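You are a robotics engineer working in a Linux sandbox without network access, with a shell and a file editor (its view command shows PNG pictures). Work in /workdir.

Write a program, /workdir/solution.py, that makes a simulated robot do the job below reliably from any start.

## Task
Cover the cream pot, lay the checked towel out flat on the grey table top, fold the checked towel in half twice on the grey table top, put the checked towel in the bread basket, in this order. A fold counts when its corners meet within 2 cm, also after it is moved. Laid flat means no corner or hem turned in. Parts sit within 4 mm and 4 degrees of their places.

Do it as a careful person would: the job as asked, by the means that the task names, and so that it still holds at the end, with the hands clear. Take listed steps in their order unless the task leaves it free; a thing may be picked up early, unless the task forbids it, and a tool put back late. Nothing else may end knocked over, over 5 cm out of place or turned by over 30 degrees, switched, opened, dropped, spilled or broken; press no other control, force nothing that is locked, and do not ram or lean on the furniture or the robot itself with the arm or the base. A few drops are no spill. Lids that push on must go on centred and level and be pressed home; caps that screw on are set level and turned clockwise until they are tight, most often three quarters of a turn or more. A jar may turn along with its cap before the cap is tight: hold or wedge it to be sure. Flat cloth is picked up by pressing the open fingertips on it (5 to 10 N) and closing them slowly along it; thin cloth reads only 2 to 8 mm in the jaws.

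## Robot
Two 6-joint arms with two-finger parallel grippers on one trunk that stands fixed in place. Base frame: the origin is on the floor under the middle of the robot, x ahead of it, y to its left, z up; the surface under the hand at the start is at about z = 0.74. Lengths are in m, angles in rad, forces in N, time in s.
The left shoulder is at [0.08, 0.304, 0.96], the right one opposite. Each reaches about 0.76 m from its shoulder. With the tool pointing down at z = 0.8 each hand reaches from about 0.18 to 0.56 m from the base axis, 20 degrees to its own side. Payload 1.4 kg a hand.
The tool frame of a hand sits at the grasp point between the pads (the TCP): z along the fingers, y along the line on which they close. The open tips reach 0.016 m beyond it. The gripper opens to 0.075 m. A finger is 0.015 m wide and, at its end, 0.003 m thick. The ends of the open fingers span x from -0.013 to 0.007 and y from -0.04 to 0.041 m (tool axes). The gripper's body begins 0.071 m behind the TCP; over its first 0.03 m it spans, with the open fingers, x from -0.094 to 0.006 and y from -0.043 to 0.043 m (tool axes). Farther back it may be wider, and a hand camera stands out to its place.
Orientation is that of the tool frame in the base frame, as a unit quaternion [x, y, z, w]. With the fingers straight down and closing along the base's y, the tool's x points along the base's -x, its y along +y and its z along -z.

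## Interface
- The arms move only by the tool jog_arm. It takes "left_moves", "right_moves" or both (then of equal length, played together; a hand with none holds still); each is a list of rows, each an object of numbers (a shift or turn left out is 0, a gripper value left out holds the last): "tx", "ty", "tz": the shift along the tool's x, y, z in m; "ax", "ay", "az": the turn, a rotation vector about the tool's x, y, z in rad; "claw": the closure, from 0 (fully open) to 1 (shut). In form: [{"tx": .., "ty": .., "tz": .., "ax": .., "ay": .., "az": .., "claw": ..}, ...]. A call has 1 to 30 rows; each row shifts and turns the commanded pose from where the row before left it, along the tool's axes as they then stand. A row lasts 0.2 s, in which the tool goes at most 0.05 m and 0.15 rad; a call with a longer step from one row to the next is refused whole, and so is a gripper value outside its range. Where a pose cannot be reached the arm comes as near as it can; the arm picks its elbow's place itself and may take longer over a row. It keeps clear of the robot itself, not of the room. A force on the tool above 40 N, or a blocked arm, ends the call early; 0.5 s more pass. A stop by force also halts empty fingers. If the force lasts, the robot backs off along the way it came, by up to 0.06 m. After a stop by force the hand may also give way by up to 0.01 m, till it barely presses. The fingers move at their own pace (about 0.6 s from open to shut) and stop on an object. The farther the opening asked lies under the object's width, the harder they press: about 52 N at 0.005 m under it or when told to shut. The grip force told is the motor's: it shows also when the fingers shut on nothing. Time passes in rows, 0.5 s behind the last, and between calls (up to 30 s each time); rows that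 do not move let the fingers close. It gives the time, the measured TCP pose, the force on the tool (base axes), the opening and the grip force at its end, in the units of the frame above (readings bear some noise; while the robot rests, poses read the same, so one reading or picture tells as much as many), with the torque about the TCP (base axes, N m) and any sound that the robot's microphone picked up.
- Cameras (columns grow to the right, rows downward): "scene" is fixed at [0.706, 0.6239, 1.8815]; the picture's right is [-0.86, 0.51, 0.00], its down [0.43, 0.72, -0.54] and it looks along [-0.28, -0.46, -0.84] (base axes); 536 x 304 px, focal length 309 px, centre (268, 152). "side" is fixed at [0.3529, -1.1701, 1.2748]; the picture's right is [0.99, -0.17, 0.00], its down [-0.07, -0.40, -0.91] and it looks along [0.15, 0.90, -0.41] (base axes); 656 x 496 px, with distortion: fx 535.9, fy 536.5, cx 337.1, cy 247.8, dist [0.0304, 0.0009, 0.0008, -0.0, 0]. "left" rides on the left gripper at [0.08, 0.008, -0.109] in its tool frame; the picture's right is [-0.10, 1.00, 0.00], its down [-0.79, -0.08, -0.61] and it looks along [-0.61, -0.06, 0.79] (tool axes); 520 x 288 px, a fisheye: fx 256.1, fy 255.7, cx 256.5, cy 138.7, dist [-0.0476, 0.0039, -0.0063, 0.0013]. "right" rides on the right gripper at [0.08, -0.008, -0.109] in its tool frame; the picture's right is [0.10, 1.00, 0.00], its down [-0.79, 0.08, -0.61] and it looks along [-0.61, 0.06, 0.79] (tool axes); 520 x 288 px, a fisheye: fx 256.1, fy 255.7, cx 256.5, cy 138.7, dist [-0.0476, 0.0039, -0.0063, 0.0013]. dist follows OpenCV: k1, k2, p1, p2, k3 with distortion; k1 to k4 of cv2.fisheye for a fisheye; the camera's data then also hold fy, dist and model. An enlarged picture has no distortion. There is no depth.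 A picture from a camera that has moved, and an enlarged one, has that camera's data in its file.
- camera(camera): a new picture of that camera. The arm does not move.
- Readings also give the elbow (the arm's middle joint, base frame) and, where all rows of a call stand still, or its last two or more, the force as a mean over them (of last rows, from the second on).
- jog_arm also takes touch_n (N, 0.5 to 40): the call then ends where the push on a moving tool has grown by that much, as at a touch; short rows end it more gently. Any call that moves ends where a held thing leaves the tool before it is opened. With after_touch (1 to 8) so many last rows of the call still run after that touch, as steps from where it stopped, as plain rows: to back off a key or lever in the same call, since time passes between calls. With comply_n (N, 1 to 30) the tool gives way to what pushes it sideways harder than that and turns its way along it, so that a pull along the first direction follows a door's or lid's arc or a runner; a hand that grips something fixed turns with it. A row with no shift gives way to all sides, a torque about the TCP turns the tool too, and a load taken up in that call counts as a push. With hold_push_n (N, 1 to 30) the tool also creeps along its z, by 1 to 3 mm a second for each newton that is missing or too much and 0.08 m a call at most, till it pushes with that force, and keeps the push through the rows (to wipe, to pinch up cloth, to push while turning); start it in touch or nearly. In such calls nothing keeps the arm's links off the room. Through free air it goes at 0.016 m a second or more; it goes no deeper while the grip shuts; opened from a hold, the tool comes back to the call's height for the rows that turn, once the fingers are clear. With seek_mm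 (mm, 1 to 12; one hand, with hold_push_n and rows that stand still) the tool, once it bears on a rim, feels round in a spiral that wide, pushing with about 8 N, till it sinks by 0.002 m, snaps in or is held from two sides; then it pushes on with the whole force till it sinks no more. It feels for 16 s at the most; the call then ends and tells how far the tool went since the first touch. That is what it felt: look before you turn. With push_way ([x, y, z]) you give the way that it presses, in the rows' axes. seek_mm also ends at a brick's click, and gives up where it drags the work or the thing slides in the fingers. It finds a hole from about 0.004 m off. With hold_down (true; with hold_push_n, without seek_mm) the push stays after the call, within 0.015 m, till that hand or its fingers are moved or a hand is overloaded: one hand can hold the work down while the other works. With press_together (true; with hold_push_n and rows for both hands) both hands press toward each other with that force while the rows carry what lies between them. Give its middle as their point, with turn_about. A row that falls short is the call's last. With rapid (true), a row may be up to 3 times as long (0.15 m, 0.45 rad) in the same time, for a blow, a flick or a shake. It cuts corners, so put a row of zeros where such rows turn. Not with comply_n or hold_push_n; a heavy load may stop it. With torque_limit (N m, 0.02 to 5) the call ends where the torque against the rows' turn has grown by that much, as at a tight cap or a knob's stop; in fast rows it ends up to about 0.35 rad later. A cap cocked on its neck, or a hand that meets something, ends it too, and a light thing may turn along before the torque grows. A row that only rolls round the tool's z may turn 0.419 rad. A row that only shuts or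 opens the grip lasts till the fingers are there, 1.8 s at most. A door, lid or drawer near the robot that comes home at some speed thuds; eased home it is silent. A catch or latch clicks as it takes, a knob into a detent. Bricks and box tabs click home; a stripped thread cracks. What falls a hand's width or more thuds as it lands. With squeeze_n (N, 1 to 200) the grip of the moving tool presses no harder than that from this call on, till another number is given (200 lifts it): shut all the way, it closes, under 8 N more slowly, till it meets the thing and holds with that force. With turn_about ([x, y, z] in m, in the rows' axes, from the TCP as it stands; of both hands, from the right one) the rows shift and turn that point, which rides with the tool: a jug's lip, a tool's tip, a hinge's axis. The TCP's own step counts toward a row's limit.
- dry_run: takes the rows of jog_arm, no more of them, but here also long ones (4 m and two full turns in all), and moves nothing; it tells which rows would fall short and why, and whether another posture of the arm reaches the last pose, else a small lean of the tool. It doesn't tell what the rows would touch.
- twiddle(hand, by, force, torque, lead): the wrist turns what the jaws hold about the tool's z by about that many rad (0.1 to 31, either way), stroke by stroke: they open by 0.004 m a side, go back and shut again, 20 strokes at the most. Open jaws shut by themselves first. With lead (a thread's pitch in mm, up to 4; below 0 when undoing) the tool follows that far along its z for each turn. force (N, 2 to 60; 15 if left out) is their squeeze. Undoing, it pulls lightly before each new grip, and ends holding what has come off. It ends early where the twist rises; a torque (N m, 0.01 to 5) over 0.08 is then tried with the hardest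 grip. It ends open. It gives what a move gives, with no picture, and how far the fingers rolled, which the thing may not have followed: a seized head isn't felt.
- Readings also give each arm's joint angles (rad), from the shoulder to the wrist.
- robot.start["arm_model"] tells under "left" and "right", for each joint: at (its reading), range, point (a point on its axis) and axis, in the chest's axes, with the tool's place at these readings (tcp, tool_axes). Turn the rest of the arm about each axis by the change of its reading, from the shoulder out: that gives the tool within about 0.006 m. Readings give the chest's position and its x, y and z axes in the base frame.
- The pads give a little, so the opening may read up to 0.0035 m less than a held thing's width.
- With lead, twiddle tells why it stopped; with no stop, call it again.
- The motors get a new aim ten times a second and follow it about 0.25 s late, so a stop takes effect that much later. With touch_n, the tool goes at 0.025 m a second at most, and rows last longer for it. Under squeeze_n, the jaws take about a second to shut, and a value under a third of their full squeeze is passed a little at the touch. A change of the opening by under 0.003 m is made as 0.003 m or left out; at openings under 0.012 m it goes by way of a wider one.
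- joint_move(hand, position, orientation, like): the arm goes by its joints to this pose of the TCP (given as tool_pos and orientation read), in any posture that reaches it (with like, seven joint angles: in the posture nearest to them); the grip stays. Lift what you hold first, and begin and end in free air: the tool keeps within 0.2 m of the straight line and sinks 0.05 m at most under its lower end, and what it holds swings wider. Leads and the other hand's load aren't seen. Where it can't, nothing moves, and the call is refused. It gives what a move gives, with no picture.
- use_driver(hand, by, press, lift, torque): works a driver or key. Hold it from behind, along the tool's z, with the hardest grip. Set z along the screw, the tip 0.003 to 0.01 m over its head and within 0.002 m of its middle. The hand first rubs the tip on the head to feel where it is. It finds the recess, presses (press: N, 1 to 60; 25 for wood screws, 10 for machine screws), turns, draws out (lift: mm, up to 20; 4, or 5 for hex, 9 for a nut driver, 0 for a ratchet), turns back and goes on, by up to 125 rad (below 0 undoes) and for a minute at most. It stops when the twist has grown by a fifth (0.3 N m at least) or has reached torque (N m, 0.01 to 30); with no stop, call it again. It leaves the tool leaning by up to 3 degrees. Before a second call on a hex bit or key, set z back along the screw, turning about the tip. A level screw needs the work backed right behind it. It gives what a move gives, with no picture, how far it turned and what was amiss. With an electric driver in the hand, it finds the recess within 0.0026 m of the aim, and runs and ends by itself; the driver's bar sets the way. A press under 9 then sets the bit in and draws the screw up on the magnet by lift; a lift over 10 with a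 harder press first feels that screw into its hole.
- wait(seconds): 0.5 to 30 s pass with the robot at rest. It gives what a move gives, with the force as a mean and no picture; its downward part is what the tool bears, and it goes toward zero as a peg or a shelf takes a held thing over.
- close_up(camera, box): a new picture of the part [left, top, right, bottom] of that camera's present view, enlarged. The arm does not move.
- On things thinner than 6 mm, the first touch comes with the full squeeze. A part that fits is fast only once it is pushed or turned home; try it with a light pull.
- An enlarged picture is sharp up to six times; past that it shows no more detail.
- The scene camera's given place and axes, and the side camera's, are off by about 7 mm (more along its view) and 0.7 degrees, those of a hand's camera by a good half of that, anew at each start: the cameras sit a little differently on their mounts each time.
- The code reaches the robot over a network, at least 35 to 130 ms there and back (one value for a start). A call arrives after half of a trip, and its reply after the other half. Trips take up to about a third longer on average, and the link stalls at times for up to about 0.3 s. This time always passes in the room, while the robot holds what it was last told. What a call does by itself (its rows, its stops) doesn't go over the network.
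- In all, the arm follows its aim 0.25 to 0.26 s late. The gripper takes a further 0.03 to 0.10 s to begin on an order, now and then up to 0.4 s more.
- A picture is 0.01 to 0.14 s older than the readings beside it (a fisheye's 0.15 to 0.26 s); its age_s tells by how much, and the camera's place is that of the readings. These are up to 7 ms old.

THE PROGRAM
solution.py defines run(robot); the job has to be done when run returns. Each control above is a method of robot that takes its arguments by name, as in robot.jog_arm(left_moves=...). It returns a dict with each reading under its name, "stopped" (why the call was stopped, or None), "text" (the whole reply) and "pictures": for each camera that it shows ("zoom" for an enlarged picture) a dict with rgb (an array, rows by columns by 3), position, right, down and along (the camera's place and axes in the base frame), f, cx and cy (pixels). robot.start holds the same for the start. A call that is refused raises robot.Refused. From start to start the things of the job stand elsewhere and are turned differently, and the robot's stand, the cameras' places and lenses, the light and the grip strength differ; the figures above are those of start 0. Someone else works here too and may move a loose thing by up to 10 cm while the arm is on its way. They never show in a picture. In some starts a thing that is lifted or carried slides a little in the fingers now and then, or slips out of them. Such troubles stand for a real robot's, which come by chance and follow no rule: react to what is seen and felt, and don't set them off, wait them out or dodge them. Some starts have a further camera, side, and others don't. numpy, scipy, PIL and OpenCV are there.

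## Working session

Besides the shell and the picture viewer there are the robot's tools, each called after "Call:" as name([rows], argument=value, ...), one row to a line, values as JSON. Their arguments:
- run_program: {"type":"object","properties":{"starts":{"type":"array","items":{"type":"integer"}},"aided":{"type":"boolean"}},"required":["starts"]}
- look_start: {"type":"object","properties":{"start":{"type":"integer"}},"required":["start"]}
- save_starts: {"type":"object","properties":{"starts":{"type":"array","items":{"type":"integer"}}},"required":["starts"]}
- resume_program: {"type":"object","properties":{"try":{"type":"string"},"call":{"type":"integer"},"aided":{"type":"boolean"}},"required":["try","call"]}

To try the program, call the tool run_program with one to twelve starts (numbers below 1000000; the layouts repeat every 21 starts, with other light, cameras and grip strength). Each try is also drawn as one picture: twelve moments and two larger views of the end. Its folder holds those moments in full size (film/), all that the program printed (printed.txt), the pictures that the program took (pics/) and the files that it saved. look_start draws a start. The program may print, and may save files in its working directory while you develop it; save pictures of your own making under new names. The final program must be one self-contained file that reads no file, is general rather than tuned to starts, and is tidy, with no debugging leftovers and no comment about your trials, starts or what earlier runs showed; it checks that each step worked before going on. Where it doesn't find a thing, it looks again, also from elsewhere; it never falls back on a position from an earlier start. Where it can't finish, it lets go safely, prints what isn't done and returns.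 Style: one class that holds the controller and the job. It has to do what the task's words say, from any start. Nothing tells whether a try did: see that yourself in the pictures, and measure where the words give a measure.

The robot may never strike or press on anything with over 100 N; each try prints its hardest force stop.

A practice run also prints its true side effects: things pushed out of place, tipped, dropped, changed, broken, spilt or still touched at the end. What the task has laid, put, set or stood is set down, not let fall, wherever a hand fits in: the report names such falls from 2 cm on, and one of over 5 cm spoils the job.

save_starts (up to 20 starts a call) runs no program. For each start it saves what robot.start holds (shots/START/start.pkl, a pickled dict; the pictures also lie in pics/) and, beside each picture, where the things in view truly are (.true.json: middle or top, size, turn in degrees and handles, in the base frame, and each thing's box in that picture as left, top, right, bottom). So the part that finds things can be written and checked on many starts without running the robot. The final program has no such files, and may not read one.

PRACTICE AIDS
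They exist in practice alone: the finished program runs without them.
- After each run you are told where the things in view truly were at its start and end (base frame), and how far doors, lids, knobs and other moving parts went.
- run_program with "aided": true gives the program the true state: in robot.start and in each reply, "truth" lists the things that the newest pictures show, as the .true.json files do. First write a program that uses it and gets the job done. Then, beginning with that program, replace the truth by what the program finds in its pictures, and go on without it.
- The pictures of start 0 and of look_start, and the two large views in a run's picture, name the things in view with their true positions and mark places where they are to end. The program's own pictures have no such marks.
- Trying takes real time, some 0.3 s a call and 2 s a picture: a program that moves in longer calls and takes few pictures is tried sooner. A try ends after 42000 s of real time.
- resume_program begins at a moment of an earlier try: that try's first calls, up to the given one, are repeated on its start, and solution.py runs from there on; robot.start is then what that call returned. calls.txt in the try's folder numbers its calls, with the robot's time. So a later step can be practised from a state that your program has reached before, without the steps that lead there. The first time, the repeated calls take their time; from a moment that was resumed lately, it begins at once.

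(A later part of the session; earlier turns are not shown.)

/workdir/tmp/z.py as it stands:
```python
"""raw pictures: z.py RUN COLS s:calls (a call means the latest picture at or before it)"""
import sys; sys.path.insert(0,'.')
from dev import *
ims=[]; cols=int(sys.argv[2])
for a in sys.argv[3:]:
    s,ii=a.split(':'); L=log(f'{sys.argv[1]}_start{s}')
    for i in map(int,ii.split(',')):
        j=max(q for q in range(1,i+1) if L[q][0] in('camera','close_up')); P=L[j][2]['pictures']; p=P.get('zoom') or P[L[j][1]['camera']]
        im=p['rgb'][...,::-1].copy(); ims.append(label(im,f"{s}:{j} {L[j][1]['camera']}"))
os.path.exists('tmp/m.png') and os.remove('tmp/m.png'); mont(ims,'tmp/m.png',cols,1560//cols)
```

```bash
cd /workdir; for s in 1 5 6 7; do echo "=== $s"; grep -v "sour cream\|^  \|lid grip\|Traceback" runs/013_start$s/out.txt | cut -c1-170; done
```

```text
=== 1
[0 0s 0r] layout 1 ('D', 0.021) (0.008, 0.012, 0.04) 0 0.032 1 0.025
[69 61s 184r] ROUND 0 0.22 []
[78 84s 371r] tip [0.376 0.06  0.957] holder [0.403 0.059 1.415] hand [ 0.347 -0.137  0.998]
[80 86s 389r] tip [0.375 0.06  0.957] holder [0.403 0.059 1.415] hand [ 0.347 -0.067  0.997]
[82 88s 412r] tip [0.375 0.06  0.958] holder [0.403 0.059 1.415] hand [ 0.275 -0.02   0.999]
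[84 90s 431r] tip [0.375 0.06  0.958] holder [0.403 0.059 1.415] hand [0.34  0.021 0.987]
[88 94s 482r] tip [0.371 0.068 0.957] holder [0.403 0.059 1.415] hand [0.389 0.077 0.982]
[88 94s 482r] air right 0.0018 [0.018 0.009 0.025]
[93 103s 577r] tip [ 0.396 -0.019  0.941] holder [ 0.402 -0.057  1.405] hand [0.351 0.137 1.005]
[95 104s 595r] tip [ 0.389 -0.026  0.94 ] holder [ 0.402 -0.057  1.405] hand [0.366 0.109 0.985]
[97 107s 618r] tip [ 0.39  -0.022  0.94 ] holder [ 0.402 -0.057  1.406] hand [0.288 0.053 0.978]
[99 108s 638r] tip [ 0.39  -0.023  0.94 ] holder [ 0.402 -0.057  1.406] hand [0.35  0.015 0.965]
[103 112s 685r] tip [ 0.408 -0.028  0.941] holder [ 0.402 -0.057  1.406] hand [ 0.405 -0.038  0.963]
[103 112s 685r] air left 0.0 [-0.003 -0.01   0.022]
[103 112s 685r] TROUBLE the towel has slipped from the jaws
[104 112s 686r]  towel [[0.358, 0.021, 1.077], [0.382, -0.057, 1.378], [0.382, -0.088, 1.147], [0.408, -0.028, 0.941]] 0.13 1.447
[108 122s 784r] setting right
[109 122s 786r] right [ 0.403 -0.059  0.759]
[109 122s 786r]  towel [[0.376, 0.054, 0.741], [0.38, -0.066, 0.774], [0.384, -0.111, 0.741], [0.402, -0.022, 0.741]] 0.14 0.819
[115 131s 830r] ROUND 1 0.16 []
[124 152s 1034r] tip [0.35  0.008 1.14 ] holder [ 0.399 -0.064  1.418] hand [0.348 0.137 0.997]
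[126 154s 1057r] tip [0.35  0.008 1.14 ] holder [ 0.399 -0.063  1.418] hand [0.318 0.134 1.18 ]
[128 156s 1079r] tip [0.35  0.008 1.139] holder [ 0.399 -0.063  1.418] hand [0.25  0.088 1.183]
[130 158s 1096r] tip [0.35  0.008 1.139] holder [ 0.399 -0.063  1.418] hand [0.311 0.047 1.16 ]
[134 162s 1131r] tip [ 0.356 -0.008  1.138] holder [ 0.399 -0.063  1.418] hand [ 0.365 -0.007  1.163]
[134 162s 1131r] air left 0.0018 [0.009 0.001 0.025]
[139 170s 1213r] tip [ 0.395 -0.038  0.904] holder [0.401 0.059 1.418] hand [ 0.351 -0.139  1.005]
[141 172s 1229r] tip [ 0.379 -0.005  0.899] holder [0.401 0.059 1.418] hand [ 0.362 -0.166  0.948]
[143 174s 1249r] tip [ 0.386 -0.019  0.901] holder [0.401 0.059 1.418] hand [ 0.275 -0.087  0.936]
[145 176s 1267r] tip [ 0.385 -0.016  0.901] holder [0.401 0.059 1.418] hand [ 0.344 -0.054  0.925]
[149 184s 1334r] tip [ 0.365 -0.022  0.914] holder [0.401 0.059 1.419] hand [ 0.401 -0.001  0.926]
[149 184s 1334r] air right 0.0085 [0.036 0.021 0.012]
[151 188s 1377r] !! stopped: stopped in row 1 (left hand): the force on the tool changed by as much as was asked; the commanded pose now lies on the row's line, as far al
[151 188s 1377r] stretched 0.426 [-2.2, 1.1, -3.6] [-0.7, 0.1, -0.4]
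[152 191s 1403r] hanging
[153 191s 1405r]  towel [[0.603, 0.055, 0.795], [0.538, -0.199, 1.088], [0.563, -0.122, 0.83], [0.564, 0.201, 1.064]] 0.24 1.123
[156 196s 1444r] shot weave 0.0 0 left
[157 196s 1448r]  towel [[0.561, 0.059, 0.741], [0.281, -0.199, 0.82], [0.449, -0.13, 0.741], [0.284, 0.213, 0.778]] 0.38 0.829
[159 198s 1462r] setting left
[160 198s 1464r] left [0.295 0.201 0.764]
[160 198s 1464r]  towel [[0.561, 0.059, 0.741], [0.28, -0.199, 0.82], [0.449, -0.13, 0.741], [0.279, 0.207, 0.756]] 0.38 0.829
[164 204s 1500r] apex [0.535 0.1  ] [0.562 0.054]
[171 215s 1572r] pinched left ('D', 0.024) True 0.0023
[173 220s 1609r] !! stopped: stopped in row 3 (left hand): the force on the tool changed by as much as was asked; the commanded pose now lies on the row's line, as far al
[173 220s 1609r] stretched 0.366 [-1.1, -0.2, -2.6] [-0.1, 0.9, 0.0]
[174 223s 1628r] hanging
[175 223s 1630r]  towel [[0.603, 0.21, 1.152], [0.556, -0.14, 1.128], [0.614, 0.062, 0.961], [0.555, 0.229, 0.855]] 0.13 1.174
[178 230s 1697r] setting left right
[179 230s 1699r] left [0.266 0.214 0.758]
[180 230s 1700r] right [ 0.269 -0.144  0.758]
[180 230s 1700r]  towel [[0.3, 0.212, 0.766], [0.252, -0.139, 0.797], [0.397, 0.058, 0.753], [0.403, 0.252, 0.753]] 0.29 0.802
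[185 236s 1732r] laid
[186 236s 1735r]  towel [[0.268, 0.253, 0.758], [0.268, -0.173, 0.759], [0.397, 0.054, 0.749], [0.403, 0.252, 0.754]] 0.32 0.788
[186 236s 1735r] flat? 0.326 [0.217 0.47 ] [0.161 0.033 0.014 0.029] [-0.472 -0.263 -0.134 -0.342]
[186 236s 1735r] ROUND 2 0.33 []
[195 261s 1995r] tip [0.458 0.044 1.01 ] holder [0.399 0.054 1.417] hand [ 0.345 -0.138  0.999]
[197 263s 2012r] tip [0.459 0.045 1.01 ] holder [0.4   0.054 1.417] hand [ 0.424 -0.085  1.049]
[199 265s 2035r] tip [0.46  0.043 1.01 ] holder [0.4   0.054 1.417] hand [ 0.359 -0.033  1.051]
[201 267s 2055r] tip [ 0.439 -0.003  1.01 ] holder [0.4   0.054 1.417] hand [0.417 0.009 1.039]
[203 268s 2072r] tip [0.451 0.026 1.009] holder [0.4   0.054 1.417] hand [ 0.4   -0.036  1.035]
[207 272s 2121r] tip [0.446 0.02  1.011] holder [0.4   0.055 1.417] hand [0.468 0.041 1.034]
[207 272s 2121r] air right 0.0018 [0.022 0.021 0.023]
[212 281s 2255r] tip [ 0.372 -0.016  0.964] holder [ 0.402 -0.056  1.406] hand [0.346 0.14  1.002]
[214 283s 2274r] tip [ 0.377 -0.025  0.964] holder [ 0.402 -0.056  1.407] hand [0.338 0.115 1.001]
[216 285s 2297r] tip [ 0.372 -0.02   0.964] holder [ 0.402 -0.056  1.407] hand [0.272 0.059 1.002]
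[218 287s 2312r] tip [ 0.374 -0.022  0.964] holder [ 0.402 -0.056  1.407] hand [0.331 0.019 0.989]
[222 295s 2407r] tip [ 0.378 -0.028  0.969] holder [ 0.401 -0.056  1.407] hand [ 0.389 -0.038  0.988]
[222 295s 2407r] air left 0.0069 [ 0.011 -0.01   0.019]
[224 303s 2540r] !! stopped: stopped in row 8 (left hand): the force on the tool changed by as much as was asked; the commanded pose now lies on the row's line, as far al
[224 303s 2540r] stretched 0.545 [1.6, -1.8, 1.0] [-0.2, 0.5, 0.6]
[225 306s 2585r] hanging
[226 306s 2587r]  towel [[0.549, -0.246, 1.084], [0.572, 0.049, 1.139], [0.562, 0.25, 1.061], [0.606, -0.06, 0.877]] 0.15 1.194
[229 311s 2661r] shot weave 0.0 0 left
[230 311s 2666r]  towel [[0.287, -0.264, 0.814], [0.363, 0.031, 0.84], [0.29, 0.258, 0.786], [0.469, -0.094, 0.741]] 0.33 0.853
[232 313s 2682r] setting left
[233 313s 2683r] left [0.295 0.256 0.764]
[233 313s 2683r]  towel [[0.287, -0.264, 0.814], [0.362, 0.032, 0.83], [0.284, 0.26, 0.765], [0.469, -0.095, 0.741]] 0.34 0.835
ValueError: attempt to get argmax of an empty sequence
[237 319s 2736r] end
=== 5
[0 0s 0r] layout 5 ('D', 0.014) (0.03, 0.045, 0) -0.5 0.032 1 0.048
[68 60s 164r] ROUND 0 0.28 []
[77 84s 357r] tip [0.478 0.046 1.03 ] holder [0.403 0.058 1.416] hand [ 0.349 -0.135  1.   ]
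[79 86s 374r] tip [0.478 0.046 1.03 ] holder [0.403 0.058 1.416] hand [ 0.446 -0.082  1.075]
[81 88s 393r] tip [0.473 0.044 1.029] holder [0.403 0.057 1.416] hand [ 0.378 -0.033  1.072]
[83 90s 408r] tip [0.478 0.038 1.03 ] holder [0.402 0.057 1.416] hand [0.429 0.012 1.062]
[87 98s 486r] tip [0.485 0.046 1.034] holder [0.402 0.057 1.416] hand [0.495 0.051 1.055]
[87 98s 486r] air right 0.0022 [0.01  0.005 0.021]
[92 106s 563r] tip [ 0.385 -0.003  0.974] holder [ 0.402 -0.059  1.406] hand [0.348 0.14  1.004]
[94 108s 577r] tip [0.385 0.    0.974] holder [ 0.402 -0.059  1.406] hand [0.349 0.124 1.012]
[96 110s 595r] tip [ 0.383 -0.003  0.974] holder [ 0.402 -0.059  1.406] hand [0.282 0.08  1.014]
[98 112s 611r] tip [ 0.384 -0.003  0.974] holder [ 0.402 -0.059  1.406] hand [0.342 0.034 0.999]
[102 116s 650r] tip [0.359 0.011 0.985] holder [ 0.402 -0.059  1.406] hand [ 0.4   -0.018  0.998]
[102 116s 650r] air left 0.0018 [ 0.041 -0.029  0.013]
[104 123s 717r] !! stopped: stopped in row 8 (right hand): the force on the tool changed by as much as was asked; the commanded pose now lies on the row's line, as far al
[104 123s 717r] stretched 0.55 [-1.0, -1.5, -0.7] [-2.7, 0.1, -3.2]
[105 126s 740r] hanging
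[106 126s 742r]  towel [[0.602, 0.123, 0.857], [0.557, -0.261, 1.061], [0.588, -0.083, 0.958], [0.534, 0.257, 1.106]] 0.14 1.159
[109 130s 779r] shot weave 0.0 0 left
[110 130s 785r]  towel [[0.529, 0.11, 0.741], [0.282, -0.267, 0.794], [0.399, -0.089, 0.747], [0.292, 0.26, 0.836]] 0.34 0.851
[112 133s 797r] setting left
[113 133s 799r] left [0.295 0.262 0.764]
[113 133s 799r]  towel [[0.528, 0.109, 0.741], [0.282, -0.267, 0.794], [0.399, -0.089, 0.748], [0.288, 0.261, 0.814]] 0.35 0.83
[117 138s 841r] apex [0.535 0.1  ] [0.512 0.106]
[125 151s 944r] pinched left ('D', 0.024) True 0.0022
[127 157s 1007r] !! stopped: stopped in row 4 (right hand): the force on the tool changed by as much as was asked; the commanded pose now lies on the row's line, as far a
[127 157s 1007r] stretched 0.403 [-0.2, -0.2, -0.2] [-3.6, -0.4, -4.1]
[128 160s 1029r] hanging
[129 160s 1030r]  towel [[0.606, 0.226, 1.143], [0.58, -0.159, 1.111], [0.637, -0.14, 0.975], [0.567, 0.187, 0.828]] 0.15 1.192
[132 167s 1084r] setting left right
[133 167s 1085r] left [0.268 0.232 0.759]
[134 167s 1087r] right [ 0.269 -0.163  0.759]
[134 167s 1087r]  towel [[0.291, 0.229, 0.759], [0.254, -0.161, 0.764], [0.386, -0.228, 0.763], [0.475, 0.193, 0.741]] 0.56 0.797
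[139 173s 1121r] laid
[140 173s 1123r]  towel [[0.286, 0.261, 0.763], [0.301, -0.176, 0.764], [0.38, -0.233, 0.746], [0.475, 0.193, 0.741]] 0.6 0.789
[140 173s 1123r] flat? 0.615 [0.262 0.505] [0.098 0.055 0.06  0.013] [-0.403 -0.142 -0.085 -0.345]
[140 173s 1123r] ROUND 1 0.62 [(np.float64(0.65), np.True_, np.False_), (np.float64(-0.21), np.True_, np.False_), (np.float64(-0.29), np.False_, np.False_)]
[147 185s 1183r] pinched left ('D', 0.021) True 0.0022
[156 201s 1363r] pinched right ('D', 0.021) True 0.0032
[158 208s 1417r] !! stopped: stopped in row 4 (right hand): the force on the tool changed by as much as was asked; the commanded pose now lies on the row's line, as far a
[158 208s 1417r] stretched 0.412 [-0.1, -0.1, -2.1] [-1.3, 0.3, -2.5]
[159 211s 1440r] hanging
[160 211s 1442r]  towel [[0.211, 0.264, 0.811], [0.189, -0.143, 0.833], [0.208, -0.172, 1.116], [0.228, 0.236, 1.098]] 0.13 1.123
[163 218s 1496r] setting left right
[164 218s 1498r] left [0.557 0.238 0.77 ]
[165 218s 1499r] right [ 0.556 -0.168  0.771]
[165 218s 1499r]  towel [[0.265, 0.263, 0.748], [0.32, -0.208, 0.741], [0.547, -0.174, 0.793], [0.564, 0.232, 0.775]] 0.83 0.793
[170 224s 1526r] laid
[171 224s 1528r]  towel [[0.266, 0.263, 0.749], [0.32, -0.208, 0.741], [0.58, -0.189, 0.752], [0.59, 0.25, 0.755]] 0.86 0.773
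[171 224s 1528r] flat? 0.947 [0.385 0.492] [0.004 0.03  0.079 0.065] [-0.33  -0.296  0.087  0.054]
[171 224s 1528r] ROUND 2 0.95 [(np.float64(0.92), np.False_, np.False_)]
[179 236s 1573r] pinched right ('D', 0.021) True 0.0014
[187 251s 1695r] pinched left ('D', 0.021) True 0.0029
[189 257s 1748r] !! stopped: stopped in row 5 (left hand): the force on the tool changed by as much as was asked; the commanded pose now lies on the row's line, as far al
[189 257s 1748r] stretched 0.434 [-1.9, -0.4, -4.0] [-0.3, 0.8, -1.4]
[190 259s 1770r] hanging
[191 259s 1772r]  towel [[0.59, 0.261, 1.112], [0.579, -0.191, 1.113], [0.625, -0.172, 0.822], [0.651, 0.264, 0.88]] 0.15 1.152
[194 266s 1838r] setting left right
[195 266s 1840r] left [0.271 0.247 0.769]
[196 266s 1842r] right [ 0.269 -0.177  0.77 ]
[196 266s 1842r]  towel [[0.265, 0.26, 0.766], [0.257, -0.188, 0.777], [0.508, -0.196, 0.741], [0.533, 0.248, 0.741]] 0.85 0.778
[201 272s 1880r] laid
[202 272s 1885r]  towel [[0.248, 0.263, 0.741], [0.246, -0.197, 0.742], [0.508, -0.196, 0.741], [0.533, 0.248, 0.741]] 0.91 0.76
[202 272s 1885r] flat? 0.999 [0.404 0.488] [0.002 0.101 0.056 0.004] [-0.339  0.065  0.065 -0.339]
[202 272s 1885r] ROUND 3 1.0 [(np.float64(0.82), np.False_, np.False_), (np.float64(0.8), np.True_, np.False_), (np.float64(-0.34), np.True_, np.False_)]
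[210 284s 1966r] pinched right ('D', 0.021) True 0.0022
[218 294s 2088r] pinched left ('D', 0.021) False 0.0
[225 303s 2215r] pinched left ('D', 0.023) True 0.0029
[227 309s 2285r] !! stopped: stopped in row 5 (left hand): the force on the tool changed by as much as was asked; the commanded pose now lies on the row's line, as far al
[227 309s 2285r] stretched 0.418 [-0.4, -0.1, -0.8] [-0.6, -0.8, -0.5]
[228 312s 2312r] hanging
[229 312s 2314r]  towel [[0.573, 0.252, 1.117], [0.571, -0.18, 1.115], [0.608, -0.169, 0.817], [0.663, 0.277, 0.898]] 0.15 1.15
[232 319s 2454r] setting left right
[233 319s 2456r] left [0.271 0.24  0.769]
[234 319s 2459r] right [ 0.268 -0.173  0.769]
[234 319s 2459r]  towel [[0.256, 0.249, 0.783], [0.259, -0.179, 0.788], [0.535, -0.18, 0.742], [0.518, 0.279, 0.751]] 0.74 0.794
[239 324s 2499r] laid
[240 324s 2502r]  towel [[0.25, 0.259, 0.741], [0.249, -0.192, 0.742], [0.536, -0.18, 0.742], [0.518, 0.279, 0.751]] 0.78 0.78
[240 324s 2502r] flat? 0.826 [0.291 0.485] [0.018 0.003 0.014 0.008] [-0.351 -0.339 -0.048 -0.06 ]
[240 324s 2502r] ROUND 4 0.83 [(np.float64(0.99), np.True_, np.True_), (np.float64(0.73), np.False_, np.False_)]
[248 338s 2586r] pinched right ('D', 0.014) True 0.0014
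[257 351s 2709r] pinched left ('D', 0.014) False 0.0
[264 361s 2786r] pinched left ('D', 0.023) True 0.0018
[266 366s 2828r] !! stopped: stopped in row 5 (right hand): the force on the tool changed by as much as was asked; the commanded pose now lies on the row's line, as far a
[266 366s 2828r] stretched 0.44 [1.3, -0.3, 0.6] [2.5, 0.9, 2.2]
[267 369s 2849r] hanging
[268 369s 2851r]  towel [[0.234, 0.269, 0.802], [0.257, -0.179, 0.78], [0.23, -0.183, 1.097], [0.21, 0.251, 1.114]] 0.17 1.114
[271 377s 2910r] setting left right
[272 377s 2911r] left [0.555 0.252 0.767]
[273 377s 2913r] right [ 0.559 -0.181  0.774]
[273 377s 2913r]  towel [[0.256, 0.287, 0.741], [0.242, -0.187, 0.741], [0.568, -0.185, 0.778], [0.559, 0.247, 0.797]] 0.95 0.797
[278 384s 2945r] laid
[279 384s 2947r]  towel [[0.256, 0.287, 0.741], [0.242, -0.187, 0.741], [0.579, -0.193, 0.741], [0.589, 0.27, 0.742]] 0.99 0.768
[279 384s 2947r] flat? 1.071 [0.402 0.498] [0.012 0.061 0.067 0.008] [-0.349  0.053  0.063 -0.339]
[279 384s 2947r] FLAT
[287 396s 2981r] pinched left ('D', 0.014) False 0.0
[295 406s 3011r] pinched left ('D', 0.023) False 0.0
[303 416s 3043r] pinched left ('D', 0.03) False 0.0
RuntimeError: the jaws do not catch the corner
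[303 416s 3043r] end
=== 6
[0 0s 0r] layout 6 ('E', 0.028) (0.02, 0.03, 0.04) -0.85 0.032 1 0.025
[67 58s 171r] ROUND 0 0.26 []
[77 78s 311r] tip [ 0.431 -0.001  1.016] holder [0.402 0.063 1.416] hand [ 0.347 -0.139  1.002]
[79 79s 323r] tip [ 0.431 -0.001  1.016] holder [0.402 0.063 1.416] hand [ 0.398 -0.126  1.06 ]
[81 81s 340r] tip [ 0.431 -0.002  1.016] holder [0.402 0.063 1.416] hand [ 0.33  -0.081  1.059]
[83 83s 355r] tip [0.437 0.    1.017] holder [0.402 0.062 1.416] hand [ 0.388 -0.036  1.048]
[87 88s 396r] tip [0.443 0.005 1.02 ] holder [0.402 0.062 1.415] hand [0.454 0.013 1.04 ]
[87 88s 396r] air right 0.002 [0.011 0.008 0.02 ]
[92 96s 484r] tip [ 0.371 -0.006  0.999] holder [ 0.403 -0.054  1.405] hand [0.346 0.14  0.999]
[94 97s 499r] tip [ 0.367 -0.007  0.999] holder [ 0.403 -0.055  1.405] hand [0.334 0.124 1.031]
[96 100s 517r] tip [ 0.367 -0.007  0.999] holder [ 0.403 -0.054  1.405] hand [0.264 0.072 1.039]
[98 101s 533r] tip [ 0.367 -0.007  0.999] holder [ 0.403 -0.054  1.405] hand [0.326 0.031 1.025]
[102 109s 599r] tip [ 0.352 -0.001  1.007] holder [ 0.403 -0.055  1.406] hand [ 0.383 -0.022  1.022]
[102 109s 599r] air left 0.0062 [ 0.031 -0.021  0.015]
[104 114s 648r] !! stopped: stopped in row 1 (right hand): the force on the tool changed by as much as was asked; the commanded pose now lies on the row's line, as far al
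[104 114s 648r] stretched 0.43 [-1.4, -0.3, -1.4] [-3.4, -1.6, -4.1]
[105 117s 675r] hanging
[106 117s 677r]  towel [[0.602, 0.199, 0.827], [0.561, -0.115, 1.058], [0.584, -0.062, 0.955], [0.552, 0.299, 1.089]] 0.2 1.157
[109 121s 717r] shot weave 0.0 0 left
[110 121s 722r]  towel [[0.405, 0.2, 0.741], [0.284, -0.123, 0.788], [0.416, -0.047, 0.754], [0.292, 0.302, 0.817]] 0.33 0.854
[112 124s 736r] setting left
[113 124s 738r] left [0.294 0.292 0.764]
[113 124s 738r]  towel [[0.405, 0.2, 0.741], [0.284, -0.123, 0.788], [0.416, -0.047, 0.754], [0.286, 0.3, 0.793]] 0.33 0.854
[117 129s 778r] apex [0.535 0.19 ] [0.492 0.24 ]
[124 144s 886r] pinched left ('D', 0.024) True 0.0023
[126 150s 936r] !! stopped: stopped in row 5 (right hand): the force on the tool changed by as much as was asked; the commanded pose now lies on the row's line, as far al
[126 150s 936r] stretched 0.415 [-0.4, 0.3, -0.8] [-4.2, -0.9, -4.5]
[127 153s 960r] hanging
[128 153s 962r]  towel [[0.632, 0.333, 1.072], [0.583, -0.069, 1.108], [0.625, -0.02, 1.015], [0.652, 0.309, 0.929]] 0.15 1.204
[131 160s 1037r] setting left right
[132 160s 1038r] left [0.269 0.339 0.759]
[133 160s 1040r] right [ 0.271 -0.066  0.76 ]
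[133 160s 1040r]  towel [[0.322, 0.358, 0.744], [0.26, -0.069, 0.765], [0.39, -0.06, 0.757], [0.449, 0.329, 0.741]] 0.38 0.816
[138 166s 1067r] laid
[139 166s 1069r]  towel [[0.316, 0.357, 0.742], [0.273, -0.092, 0.741], [0.389, -0.06, 0.757], [0.449, 0.329, 0.741]] 0.41 0.773
[139 166s 1069r] flat? 0.442 [0.223 0.497] [0.067 0.048 0.051 0.003] [-0.384 -0.161 -0.136 -0.359]
[139 166s 1069r] ROUND 1 0.44 []
[148 191s 1291r] tip [0.416 0.113 1.101] holder [0.4   0.056 1.415] hand [ 0.347 -0.138  0.996]
[150 193s 1308r] tip [0.416 0.113 1.101] holder [0.4   0.056 1.415] hand [ 0.383 -0.014  1.142]
[152 195s 1331r] tip [0.417 0.112 1.101] holder [0.4   0.056 1.415] hand [0.315 0.034 1.139]
[154 197s 1349r] tip [0.42  0.117 1.101] holder [0.4   0.056 1.415] hand [0.381 0.073 1.122]
[158 202s 1403r] tip [0.436 0.158 1.106] holder [0.4   0.056 1.414] hand [0.434 0.134 1.125]
[158 202s 1403r] air right 0.0312 [-0.002 -0.024  0.019]
[158 202s 1403r] TROUBLE the towel has slipped from the jaws
[159 202s 1405r]  towel [[0.436, 0.158, 1.106], [0.41, -0.008, 1.213], [0.439, 0.082, 1.376], [0.461, 0.073, 1.165]] 0.09 1.45
[160 206s 1448r] !! left hand out of reach, approached as far as the arm can: row 14 (row 14: the arm would meet the other arm; short by 0.005 m and 0.017 rad)
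[160 206s 1448r] RECOVER a move fell short (out of reach)
[161 207s 1462r] !! stopped: stopped in row 1 (right hand): the arm was blocked (forearm on the other arm); the commanded pose is now the measured one
RuntimeError: the towel has slipped from the jaws

During handling of the above exception, another exception occurred:

RuntimeError: a move fell short (out of reach)

During handling of the above exception, another exception occurred:

RuntimeError: a move fell short (stopped in row 1 (right hand): the arm was blocked (forearm on the other arm); the commanded pose is now the measured one)
[161 207s 1462r] end
=== 7
[0 0s 0r] layout 7 ('E', 0.02) (0.008, 0.012, 0.04) 0 0.032 1 0.048
[67 58s 169r] ROUND 0 0.23 []
[77 79s 343r] tip [0.453 0.027 1.02 ] holder [0.403 0.061 1.414] hand [ 0.346 -0.139  0.997]
[79 81s 363r] tip [0.453 0.027 1.02 ] holder [0.403 0.061 1.414] hand [ 0.419 -0.097  1.062]
[81 83s 390r] tip [0.453 0.026 1.021] holder [0.403 0.061 1.414] hand [ 0.353 -0.051  1.06 ]
[83 85s 413r] tip [0.455 0.023 1.022] holder [0.403 0.061 1.415] hand [ 0.41  -0.008  1.052]
[87 89s 467r] tip [0.47  0.041 1.021] holder [0.402 0.06  1.415] hand [0.471 0.036 1.044]
[87 89s 467r] air right 0.002 [ 0.001 -0.005  0.023]
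[92 98s 567r] tip [ 0.391 -0.084  0.984] holder [ 0.403 -0.055  1.406] hand [0.346 0.14  1.   ]
[94 99s 584r] tip [ 0.391 -0.083  0.984] holder [ 0.403 -0.055  1.406] hand [0.352 0.05  1.015]
[96 102s 608r] tip [ 0.387 -0.087  0.984] holder [ 0.403 -0.055  1.406] hand [ 0.287 -0.005  1.022]
[98 104s 628r] tip [ 0.392 -0.085  0.985] holder [ 0.403 -0.055  1.406] hand [ 0.348 -0.048  1.009]
[102 108s 672r] tip [ 0.402 -0.103  0.993] holder [ 0.403 -0.055  1.406] hand [ 0.406 -0.101  1.008]
[102 108s 672r] air left 0.0321 [0.004 0.002 0.015]
[102 108s 672r] TROUBLE the towel has slipped from the jaws
[103 108s 673r]  towel [[0.367, -0.118, 1.127], [0.398, -0.046, 1.384], [0.395, -0.103, 1.161], [0.402, -0.103, 0.993]] 0.11 1.462
[107 118s 776r] setting right
[108 118s 778r] right [ 0.399 -0.059  0.756]
[108 118s 778r]  towel [[0.416, -0.035, 0.749], [0.384, -0.067, 0.754], [0.385, -0.048, 0.741], [0.457, -0.008, 0.741]] 0.14 0.815
[114 127s 823r] ROUND 1 0.16 []
[123 147s 1037r] tip [0.392 0.019 1.238] holder [0.403 0.054 1.412] hand [ 0.347 -0.137  1.   ]
[125 150s 1069r] tip [0.392 0.019 1.238] holder [0.403 0.054 1.412] hand [ 0.36  -0.107  1.277]
[127 152s 1095r] tip [0.392 0.019 1.238] holder [0.403 0.054 1.412] hand [ 0.292 -0.062  1.281]
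[129 154s 1117r] tip [0.392 0.02  1.238] holder [0.403 0.054 1.412] hand [ 0.352 -0.018  1.26 ]
[133 162s 1210r] tip [0.408 0.031 1.244] holder [0.403 0.054 1.412] hand [0.41  0.035 1.264]
[133 162s 1210r] air right 0.0031 [0.002 0.004 0.02 ]
UnboundLocalError: cannot access local variable 'hand' where it is not associated with a value
[135 165s 1263r] end
```

```bash
cd /workdir; export OMP_NUM_THREADS=1; for s in 10 11 12 13 20 0 2 4; do echo "=== $s"; grep "ROUND\|air \|TROUBLE\|flat?\|GAP\|FLAT\|Error\|layout" runs/013_start$s/out.txt | sed 's/np.float64//g; s/np.//g' | cut -c1-130; done; python3 tmp/z.py 013 4 5:78,80,93,95,101,106,110,129 6:93,97,106,128
```

```text
=== 10
[0 0s 0r] layout 10 ('D', 0.021) (0.03, 0.045, 0) -0.85 0.032 1 0.025
[65 59s 170r] ROUND 0 0.24 []
[84 97s 556r] air right 0.0076 [0.034 0.013 0.015]
[99 116s 748r] air left 0.0312 [0.007 0.004 0.019]
[99 116s 748r] TROUBLE the towel has slipped from the jaws
[111 136s 884r] ROUND 1 0.2 []
[130 168s 1208r] air left 0.0197 [-0.01  -0.006  0.019]
[130 168s 1208r] TROUBLE the towel has slipped from the jaws
[142 187s 1398r] ROUND 2 0.16 []
[161 227s 1724r] air right 0.0039 [-0.006  0.005  0.015]
[176 250s 2018r] air left 0.0019 [-0.004  0.011  0.02 ]
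[212 306s 2832r] flat? 0.365 [0.287 0.394] [0.184 0.011 0.004 0.042] [-0.522 -0.285 -0.063 -0.299]
[212 306s 2832r] ROUND 3 0.37 []
[231 343s 3177r] air right 0.0019 [0.016 0.012 0.023]
[246 360s 3343r] air left 0.0016 [-0.01   0.011  0.019]
[284 421s 3771r] flat? 0.625 [0.309 0.451] [0.107 0.112 0.005 0.005] [-0.432 -0.132 -0.024 -0.324]
[284 421s 3771r] NOT FLAT
=== 11
[0 0s 0r] layout 11 ('D', 0.014) (0.02, 0.03, 0.04) -0.5 0.032 1 0.048
[52 51s 141r] ROUND 0 0.27 []
[71 88s 452r] air right 0.0065 [0.038 0.023 0.013]
[86 106s 608r] air left 0.0 [-0.007 -0.007  0.023]
[86 106s 608r] TROUBLE the towel has slipped from the jaws
[98 125s 762r] ROUND 1 0.03 []
[114 151s 842r] TROUBLE the towel has slipped from the jaws
[120 158s 861r] ROUND 2 0.03 []
[137 186s 948r] TROUBLE the towel has slipped from the jaws
[143 192s 969r] ROUND 3 0.04 []
[160 219s 1056r] TROUBLE the towel has slipped from the jaws
[166 226s 1075r] ROUND 4 0.03 []
[182 251s 1150r] TROUBLE the towel has slipped from the jaws
[188 258s 1172r] ROUND 5 0.03 []
[205 284s 1262r] TROUBLE the towel has slipped from the jaws
[211 291s 1282r] NOT FLAT
=== 12
[0 0s 0r] layout 12 ('E', 0.028) (0.008, 0.012, 0.04) 0 0.024 1 0.025
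[67 58s 170r] ROUND 0 0.24 []
[86 89s 461r] air right 0.002 [-0.002 -0.013  0.021]
[101 108s 693r] air left 0.0 [-0.01  -0.001  0.019]
[101 108s 693r] TROUBLE the towel has slipped from the jaws
[110 123s 793r] ROUND 1 0.21 []
[130 156s 1057r] air right 0.0018 [0.017 0.016 0.026]
[145 178s 1243r] air left 0.002 [ 0.029 -0.029  0.019]
[183 239s 1760r] flat? 0.363 [0.274 0.464] [0.197 0.012 0.013 0.081] [-0.543 -0.31  -0.067 -0.301]
[183 239s 1760r] ROUND 2 0.36 []
[203 279s 2230r] air right 0.0022 [0.038 0.025 0.01 ]
[218 298s 2476r] air left 0.0 [-0.     0.004  0.023]
[218 298s 2476r] TROUBLE the towel has slipped from the jaws
[230 317s 2685r] ROUND 3 0.19 []
[250 350s 3005r] air right 0.002 [0.018 0.016 0.022]
[265 371s 3225r] air left 0.0045 [0.001 0.008 0.017]
[268 382s 3330r] TROUBLE a move fell short (stopped in row 8 (left hand): the held thing left the tool; the commanded pose is now 
[280 398s 3423r] ROUND 4 0.15 []
[299 433s 3662r] air left 0.0038 [-0.006  0.025  0.017]
[302 439s 3712r] TROUBLE the towel has slipped from the jaws
[308 450s 3751r] NOT FLAT
=== 13
[0 0s 0r] layout 13 ('E', 0.02) (0.03, 0.045, 0) 0 0.024 1 0.048
[65 56s 174r] ROUND 0 0.25 []
[84 86s 435r] air right 0.0018 [0.03  0.023 0.02 ]
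[99 103s 607r] air left 0.0018 [-0.002  0.01   0.019]
[132 159s 1089r] TROUBLE a move fell short (out of reach)
[138 166s 1109r] ROUND 1 0.4 []
[158 202s 1441r] air right 0.0016 [ 0.005 -0.002  0.016]
[173 220s 1561r] air left 0.0018 [ 0.023 -0.015  0.019]
[207 279s 2154r] TROUBLE a move fell short (out of reach)
[213 286s 2183r] ROUND 2 0.94 [((1.12), True_, True_)]
[252 356s 2895r] flat? 1.012 [0.346 0.508] [0.009 0.025 0.039 0.019] [-0.344  0.002  0.018 -0.328]
[252 356s 2895r] FLAT
[289 418s 3439r] GAP 1 [array([-22., -14.,  -7.]), array([-34.,  12.,   1.])]
    raise RuntimeError("the jaws do not catch the towel's end")
RuntimeError: the jaws do not catch the towel's end
=== 20
[0 0s 0r] layout 20 ('D', 0.021) (0.02, 0.03, 0.04) -0.85 0.024 0 0.025
[65 55s 162r] ROUND 0 0.27 []
[86 86s 407r] air right 0.0016 [ 0.001 -0.014  0.021]
[101 106s 589r] air left 0.0 [-0.018  0.009  0.019]
[101 106s 589r] TROUBLE the towel has slipped from the jaws
[113 124s 729r] ROUND 1 0.22 []
[132 155s 1053r] air left 0.0016 [0.009 0.004 0.024]
[149 175s 1260r] air right 0.0322 [ 0.067 -0.017  0.02 ]
[149 175s 1260r] TROUBLE the towel has slipped from the jaws
    raise RuntimeError("the towel has slipped from the jaws")
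RuntimeError: the towel has slipped from the jaws
    raise RuntimeError(f"a move fell short ({self.state['stopped'] or 'out of reach'})")
RuntimeError: a move fell short (out of reach)
    except RuntimeError as e: R.say('RECOVER',e); J.grip(HANDS,0.07); [J.park(h) for h in HANDS]
    raise RuntimeError(f"a move fell short ({self.state['stopped'] or 'out of reach'})")
RuntimeError: a move fell short (out of reach)
=== 0
[0 0s 0r] layout 0 ('D', 0.014) (0.008, 0.012, 0.04) -0.85 0.024 0 0.048
[21 24s 74r] ROUND 0 0.23 []
[41 63s 339r] air right 0.0028 [0.015 0.025 0.02 ]
[56 81s 501r] air left 0.0018 [-0.004  0.013  0.022]
[57 83s 527r] TROUBLE a move fell short (stopped in row 10 (left hand): the held thing left the tool; the commanded pose is now th
[69 105s 684r] ROUND 1 0.2 []
[89 138s 1001r] air right 0.0024 [ 0.004 -0.009  0.021]
[104 157s 1177r] air left 0.0018 [ 0.007 -0.011  0.017]
[142 215s 1733r] flat? 0.277 [0.179 0.446] [0.007 0.003 0.118 0.029] [-0.348 -0.315 -0.136 -0.169]
[142 215s 1733r] ROUND 2 0.28 []
[160 250s 2067r] air right 0.0028 [0.011 0.029 0.022]
[177 270s 2379r] air left 0.0024 [0.002 0.025 0.015]
[215 330s 3145r] flat? 0.433 [0.212 0.489] [0.115 0.016 0.005 0.024] [-0.422 -0.215 -0.107 -0.314]
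[215 330s 3145r] ROUND 3 0.43 []
[234 366s 3448r] air right 0.0046 [-0.004 -0.005  0.018]
[235 370s 3483r] TROUBLE a move fell short (stopped in row 10 (right hand): the arm was blocked; the commanded pose is now the mea
[244 386s 3575r] ROUND 4 0.14 []
[263 420s 3878r] air left 0.0024 [-0.002  0.01   0.024]
UnboundLocalError: cannot access local variable 'hand' where it is not associated with a value
=== 2
[0 0s 0r] layout 2 ('E', 0.028) (0.03, 0.045, 0) -0.5 0.024 0 0.025
[21 25s 78r] ROUND 0 0.22 []
[40 58s 367r] air right 0.0065 [0.033 0.015 0.015]
[55 78s 548r] air left 0.0011 [-0.016  0.025  0.008]
[55 78s 548r] TROUBLE the towel has slipped from the jaws
[67 97s 689r] ROUND 1 0.18 []
[87 133s 965r] air right 0.0019 [0.002 0.015 0.025]
[102 151s 1132r] air left 0.0024 [ 0.01  -0.007  0.025]
[139 210s 1681r] flat? 0.304 [0.187 0.531] [0.023 0.149 0.014 0.015] [-0.361 -0.174 -0.158 -0.345]
[139 210s 1681r] ROUND 2 0.3 []
[158 243s 1985r] air right 0.0019 [0.023 0.014 0.021]
[173 262s 2293r] air left 0.0 [-0.001  0.029  0.009]
[173 262s 2293r] TROUBLE the towel has slipped from the jaws
[182 277s 2479r] ROUND 3 0.2 []
[201 308s 2781r] air right 0.0019 [0.01  0.005 0.021]
[216 326s 2936r] air left 0.0 [-0.019 -0.013  0.023]
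[216 326s 2936r] TROUBLE the towel has slipped from the jaws
[228 345s 3098r] ROUND 4 0.21 []
[247 381s 3395r] air right 0.0019 [0.02  0.022 0.027]
[262 400s 3539r] air left 0.0319 [0.015 0.02  0.019]
[262 400s 3539r] TROUBLE the towel has slipped from the jaws
[271 416s 3628r] ROUND 5 0.16 []
[290 451s 3919r] air right 0.0019 [0.017 0.018 0.029]
[305 470s 4095r] air left 0.0022 [ 0.012 -0.006  0.022]
[343 526s 4612r] flat? 0.334 [0.218 0.488] [0.151 0.032 0.007 0.072] [-0.48  -0.276 -0.109 -0.314]
[343 526s 4612r] NOT FLAT
=== 4
[0 0s 0r] layout 4 ('E', 0.02) (0.02, 0.03, 0.04) 0 0.024 0 0.048
[21 25s 78r] ROUND 0 0.23 []
[40 62s 307r] air right 0.0019 [-0.011 -0.014  0.023]
[55 79s 456r] air left 0.0015 [ 0.009 -0.007  0.019]
[89 132s 902r] TROUBLE a move fell short (out of reach)
[95 139s 924r] ROUND 1 0.65 [((0.9), True_, False_), ((0.52), True_, False_), ((0.27), True_, False_), ((0.01), False_, False_)]
[134 197s 1327r] flat? 1.01 [0.344 0.497] [0.019 0.017 0.023 0.007] [-0.331  0.013  0.022 -0.323]
[134 197s 1327r] ROUND 2 1.01 [((0.91), True_, False_), ((0.83), False_, False_)]
[165 244s 1595r] flat? 0.991 [0.341 0.507] [0.027 0.031 0.026 0.009] [-0.328  0.012  0.024 -0.317]
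[165 244s 1595r] ROUND 3 0.99 [((0.85), True_, False_), ((0.32), False_, False_)]
[197 294s 1969r] flat? 0.97 [0.331 0.508] [0.008 0.024 0.034 0.031] [-0.318 -0.316  0.015  0.013]
[197 294s 1969r] ROUND 4 0.97 [((0.45), True_, False_), ((0.42), False_, False_)]
[228 348s 2572r] flat? 0.953 [0.344 0.5  ] [0.009 0.021 0.032 0.043] [-0.329 -0.322  0.022  0.014]
[228 348s 2572r] ROUND 5 0.95 [((0.76), True_, False_), ((0.63), False_, False_)]
[259 400s 2916r] flat? 0.966 [0.342 0.503] [0.007 0.015 0.034 0.044] [-0.337 -0.31   0.031  0.004]
[259 400s 2916r] NOT FLAT
[297 464s 3349r] GAP 1 [array([-41.,  -1.,  -4.]), array([-22., -25., -33.])]
    raise RuntimeError("the towel has slipped from the jaws")
RuntimeError: the towel has slipped from the jaws
```

View /workdir/tmp/m.png

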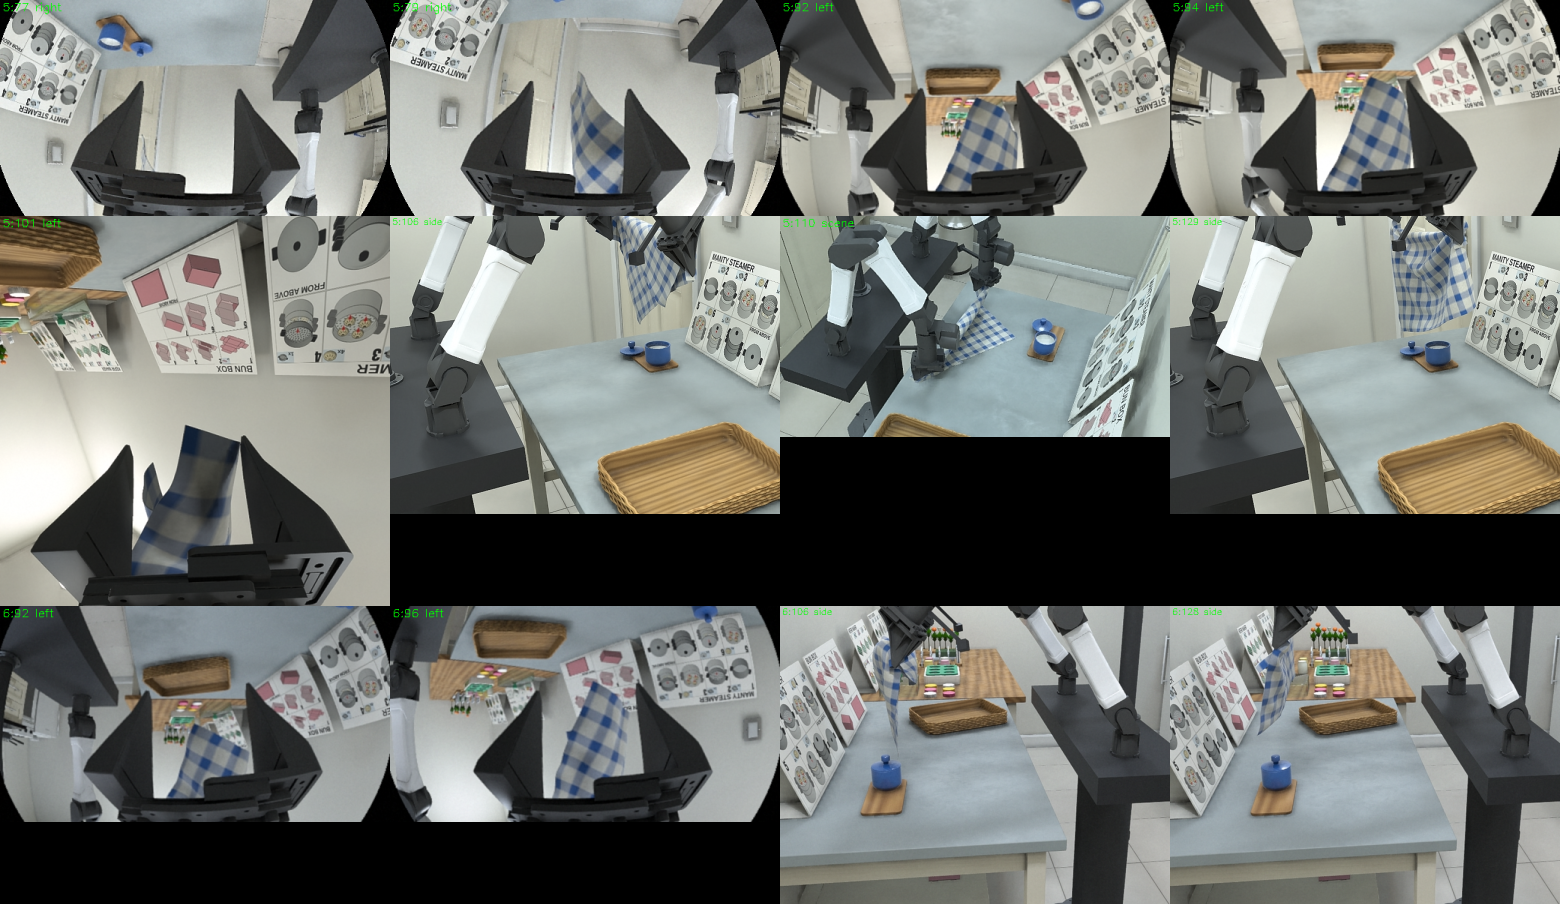

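```bash
cd /workdir; export OMP_NUM_THREADS=1; for s in 10 12 13 0 2 4; do echo "=== $s"; grep -A2 "stretched" runs/013_start$s/out.txt | grep -v "hanging\|^--" | cut -c1-150; done
```

```text
=== 10
[178 257s 2136r] stretched 0.532 [-1.0, -0.8, -0.1] [-1.4, 0.9, -0.8]
[180 260s 2192r]  towel [[0.575, 0.284, 1.053], [0.615, -0.089, 0.907], [0.575, -0.225, 1.057], [0.595, 0.072, 0.839]] 0.14 1.122
[199 290s 2668r] stretched 0.374 [1.5, -0.9, 0.7] [0.9, 0.6, -0.3]
[201 293s 2703r]  towel [[0.638, 0.252, 0.829], [0.611, 0.151, 1.05], [0.596, -0.045, 1.098], [0.597, 0.31, 1.153]] 0.14 1.161
[248 369s 3404r] stretched 0.577 [-0.9, -2.0, -0.6] [1.7, 2.5, 0.8]
[250 371s 3423r]  towel [[0.584, 0.304, 1.061], [0.594, -0.089, 0.915], [0.554, -0.242, 1.07], [0.617, 0.085, 0.855]] 0.12 1.139
[271 404s 3650r] stretched 0.394 [0.7, -0.7, -0.8] [1.1, 1.6, 0.2]
[273 407s 3674r]  towel [[0.624, 0.26, 0.821], [0.676, -0.059, 0.965], [0.568, -0.054, 1.109], [0.599, 0.32, 1.143]] 0.12 1.185
=== 12
[147 185s 1321r] stretched 0.573 [2.1, -3.6, 0.6] [1.7, 2.6, 1.3]
[149 188s 1350r]  towel [[0.502, -0.243, 1.074], [0.56, 0.105, 0.886], [0.493, 0.29, 1.101], [0.576, -0.013, 0.879]] 0.11 1.155
[170 223s 1616r] stretched 0.377 [0.3, -0.3, 1.0] [1.1, 2.6, 2.4]
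[172 226s 1639r]  towel [[0.514, 0.003, 1.113], [0.552, 0.363, 1.133], [0.541, 0.368, 0.806], [0.575, 0.274, 1.019]] 0.11 1.159
[267 380s 3309r] stretched 0.532 [-0.9, -0.9, -1.2] [-0.5, 1.9, -0.2]
[268 382s 3330r] !! stopped: stopped in row 8 (left hand): the held thing left the tool; the commanded pose is now the measured one
[268 382s 3330r] TROUBLE a move fell short (stopped in row 8 (left hand): the held thing left the tool; the commanded pose is now the measured one)
=== 13
[101 111s 678r] stretched 0.574 [3.2, -2.4, 3.5] [3.6, 3.0, 2.7]
[103 113s 701r]  towel [[0.559, 0.045, 0.845], [0.501, -0.266, 1.089], [0.602, -0.083, 0.927], [0.524, 0.275, 1.057]] 0.17 1.137
[123 146s 976r] stretched 0.361 [-2.0, -0.3, -3.8] [0.0, 1.2, 0.2]
[125 149s 1008r]  towel [[0.553, 0.258, 1.156], [0.513, -0.097, 1.128], [0.571, 0.122, 1.047], [0.556, 0.227, 0.823]] 0.14 1.182
[175 229s 1626r] stretched 0.581 [-1.7, -1.7, -2.7] [-1.4, 1.7, -2.4]
[177 232s 1653r]  towel [[0.529, -0.268, 1.065], [0.571, 0.105, 0.874], [0.499, 0.279, 1.083], [0.569, -0.036, 0.854]] 0.11 1.134
[198 266s 1994r] stretched 0.417 [-0.1, -1.4, 0.1] [-2.2, -0.2, -1.7]
[200 269s 2022r]  towel [[0.544, -0.119, 1.109], [0.533, 0.288, 1.143], [0.644, 0.296, 0.834], [0.576, -0.151, 0.823]] 0.14 1.143
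[239 340s 2778r] stretched 0.436 [-0.3, -5.8, -1.9] [-1.0, 4.5, -3.6]
[241 343s 2805r]  towel [[0.191, -0.121, 0.78], [0.232, 0.344, 0.817], [0.249, 0.296, 1.126], [0.229, -0.12, 1.096]] 0.11 1.126
=== 0
[106 165s 1272r] stretched 0.541 [-0.3, -1.6, -1.1] [-0.8, 1.0, -1.6]
[108 168s 1308r]  towel [[0.526, 0.092, 0.966], [0.454, 0.341, 1.079], [0.493, 0.183, 0.876], [0.466, -0.14, 1.06]] 0.11 1.19
[129 198s 1583r] stretched 0.361 [1.2, -0.4, 0.3] [-3.0, -1.6, -2.8]
[131 201s 1611r]  towel [[0.502, 0.308, 1.091], [0.458, 0.374, 0.978], [0.487, 0.397, 1.144], [0.485, 0.062, 1.094]] 0.19 1.162
[179 277s 2535r] stretched 0.457 [0.0, -0.6, -1.4] [-1.1, 0.2, -2.6]
[181 280s 2590r]  towel [[0.496, 0.323, 1.038], [0.512, -0.123, 1.034], [0.449, -0.116, 1.091], [0.536, 0.268, 1.102]] 0.14 1.183
[202 314s 2972r] stretched 0.357 [0.2, -0.2, 0.6] [-2.9, -1.3, -2.1]
[204 316s 2999r]  towel [[0.565, 0.383, 0.929], [0.493, 0.045, 1.07], [0.462, 0.048, 1.117], [0.548, 0.393, 1.063]] 0.21 1.18
=== 2
[104 157s 1199r] stretched 0.454 [2.8, -1.3, 2.8] [-1.6, -1.9, -3.2]
[106 160s 1237r]  towel [[0.605, -0.208, 1.148], [0.612, 0.111, 0.857], [0.607, 0.221, 1.058], [0.668, -0.12, 0.857]] 0.16 1.148
[126 193s 1545r] stretched 0.374 [-2.6, -0.2, -2.0] [1.1, 1.1, 0.2]
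[128 196s 1567r]  towel [[0.611, -0.12, 1.184], [0.695, 0.252, 1.124], [0.646, 0.317, 0.925], [0.659, 0.057, 0.946]] 0.15 1.188
[307 474s 4136r] stretched 0.419 [1.1, -1.0, 0.9] [-3.2, -1.1, -2.9]
[309 478s 4161r]  towel [[0.599, -0.206, 1.063], [0.658, 0.118, 0.897], [0.611, 0.202, 1.069], [0.664, -0.067, 0.819]] 0.19 1.144
[330 509s 4458r] stretched 0.36 [-2.0, -0.3, -1.8] [0.6, 1.4, 0.0]
[332 512s 4486r]  towel [[0.616, -0.084, 1.109], [0.67, 0.238, 1.121], [0.653, 0.275, 0.857], [0.666, 0.129, 0.969]] 0.14 1.178
=== 4
[57 86s 524r] stretched 0.58 [-2.6, -1.8, -2.8] [0.9, 2.1, 0.7]
[59 89s 543r]  towel [[0.569, 0.001, 0.819], [0.53, -0.374, 1.048], [0.527, -0.191, 0.959], [0.512, 0.183, 1.065]] 0.16 1.129
[80 120s 792r] stretched 0.443 [2.0, -5.8, 1.9] [0.7, 5.1, 0.6]
[82 122s 814r]  towel [[0.556, 0.187, 1.14], [0.55, -0.257, 1.123], [0.595, -0.264, 0.965], [0.545, 0.13, 0.826]] 0.13 1.182
[121 180s 1187r] stretched 0.443 [1.5, -4.6, 1.3] [1.2, 4.4, 0.1]
[123 183s 1215r]  towel [[0.205, 0.217, 0.797], [0.218, -0.256, 0.795], [0.227, -0.263, 1.117], [0.229, 0.195, 1.102]] 0.12 1.117
[152 228s 1501r] stretched 0.45 [-0.6, -3.5, -1.0] [1.7, 2.8, 1.2]
[154 230s 1520r]  towel [[0.199, 0.214, 0.795], [0.226, -0.259, 0.806], [0.225, -0.258, 1.118], [0.228, 0.197, 1.102]] 0.1 1.118
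[184 277s 1803r] stretched 0.45 [0.4, -4.0, -0.9] [-0.7, 4.3, -0.9]
[186 280s 1822r]  towel [[0.2, 0.217, 0.801], [0.218, -0.255, 0.799], [0.223, -0.258, 1.111], [0.23, 0.195, 1.102]] 0.1 1.117
[215 332s 2353r] stretched 0.397 [-0.4, -1.3, -1.1] [1.0, 0.8, 0.1]
[217 335s 2410r]  towel [[0.193, 0.208, 0.818], [0.215, -0.261, 0.817], [0.237, -0.229, 1.104], [0.239, 0.176, 1.1]] 0.17 1.117
[246 383s 2812r] stretched 0.438 [2.0, -5.2, 1.8] [1.7, 5.0, 0.3]
[248 385s 2832r]  towel [[0.229, 0.209, 0.803], [0.214, -0.263, 0.82], [0.227, -0.251, 1.115], [0.225, 0.187, 1.104]] 0.1 1.124
```

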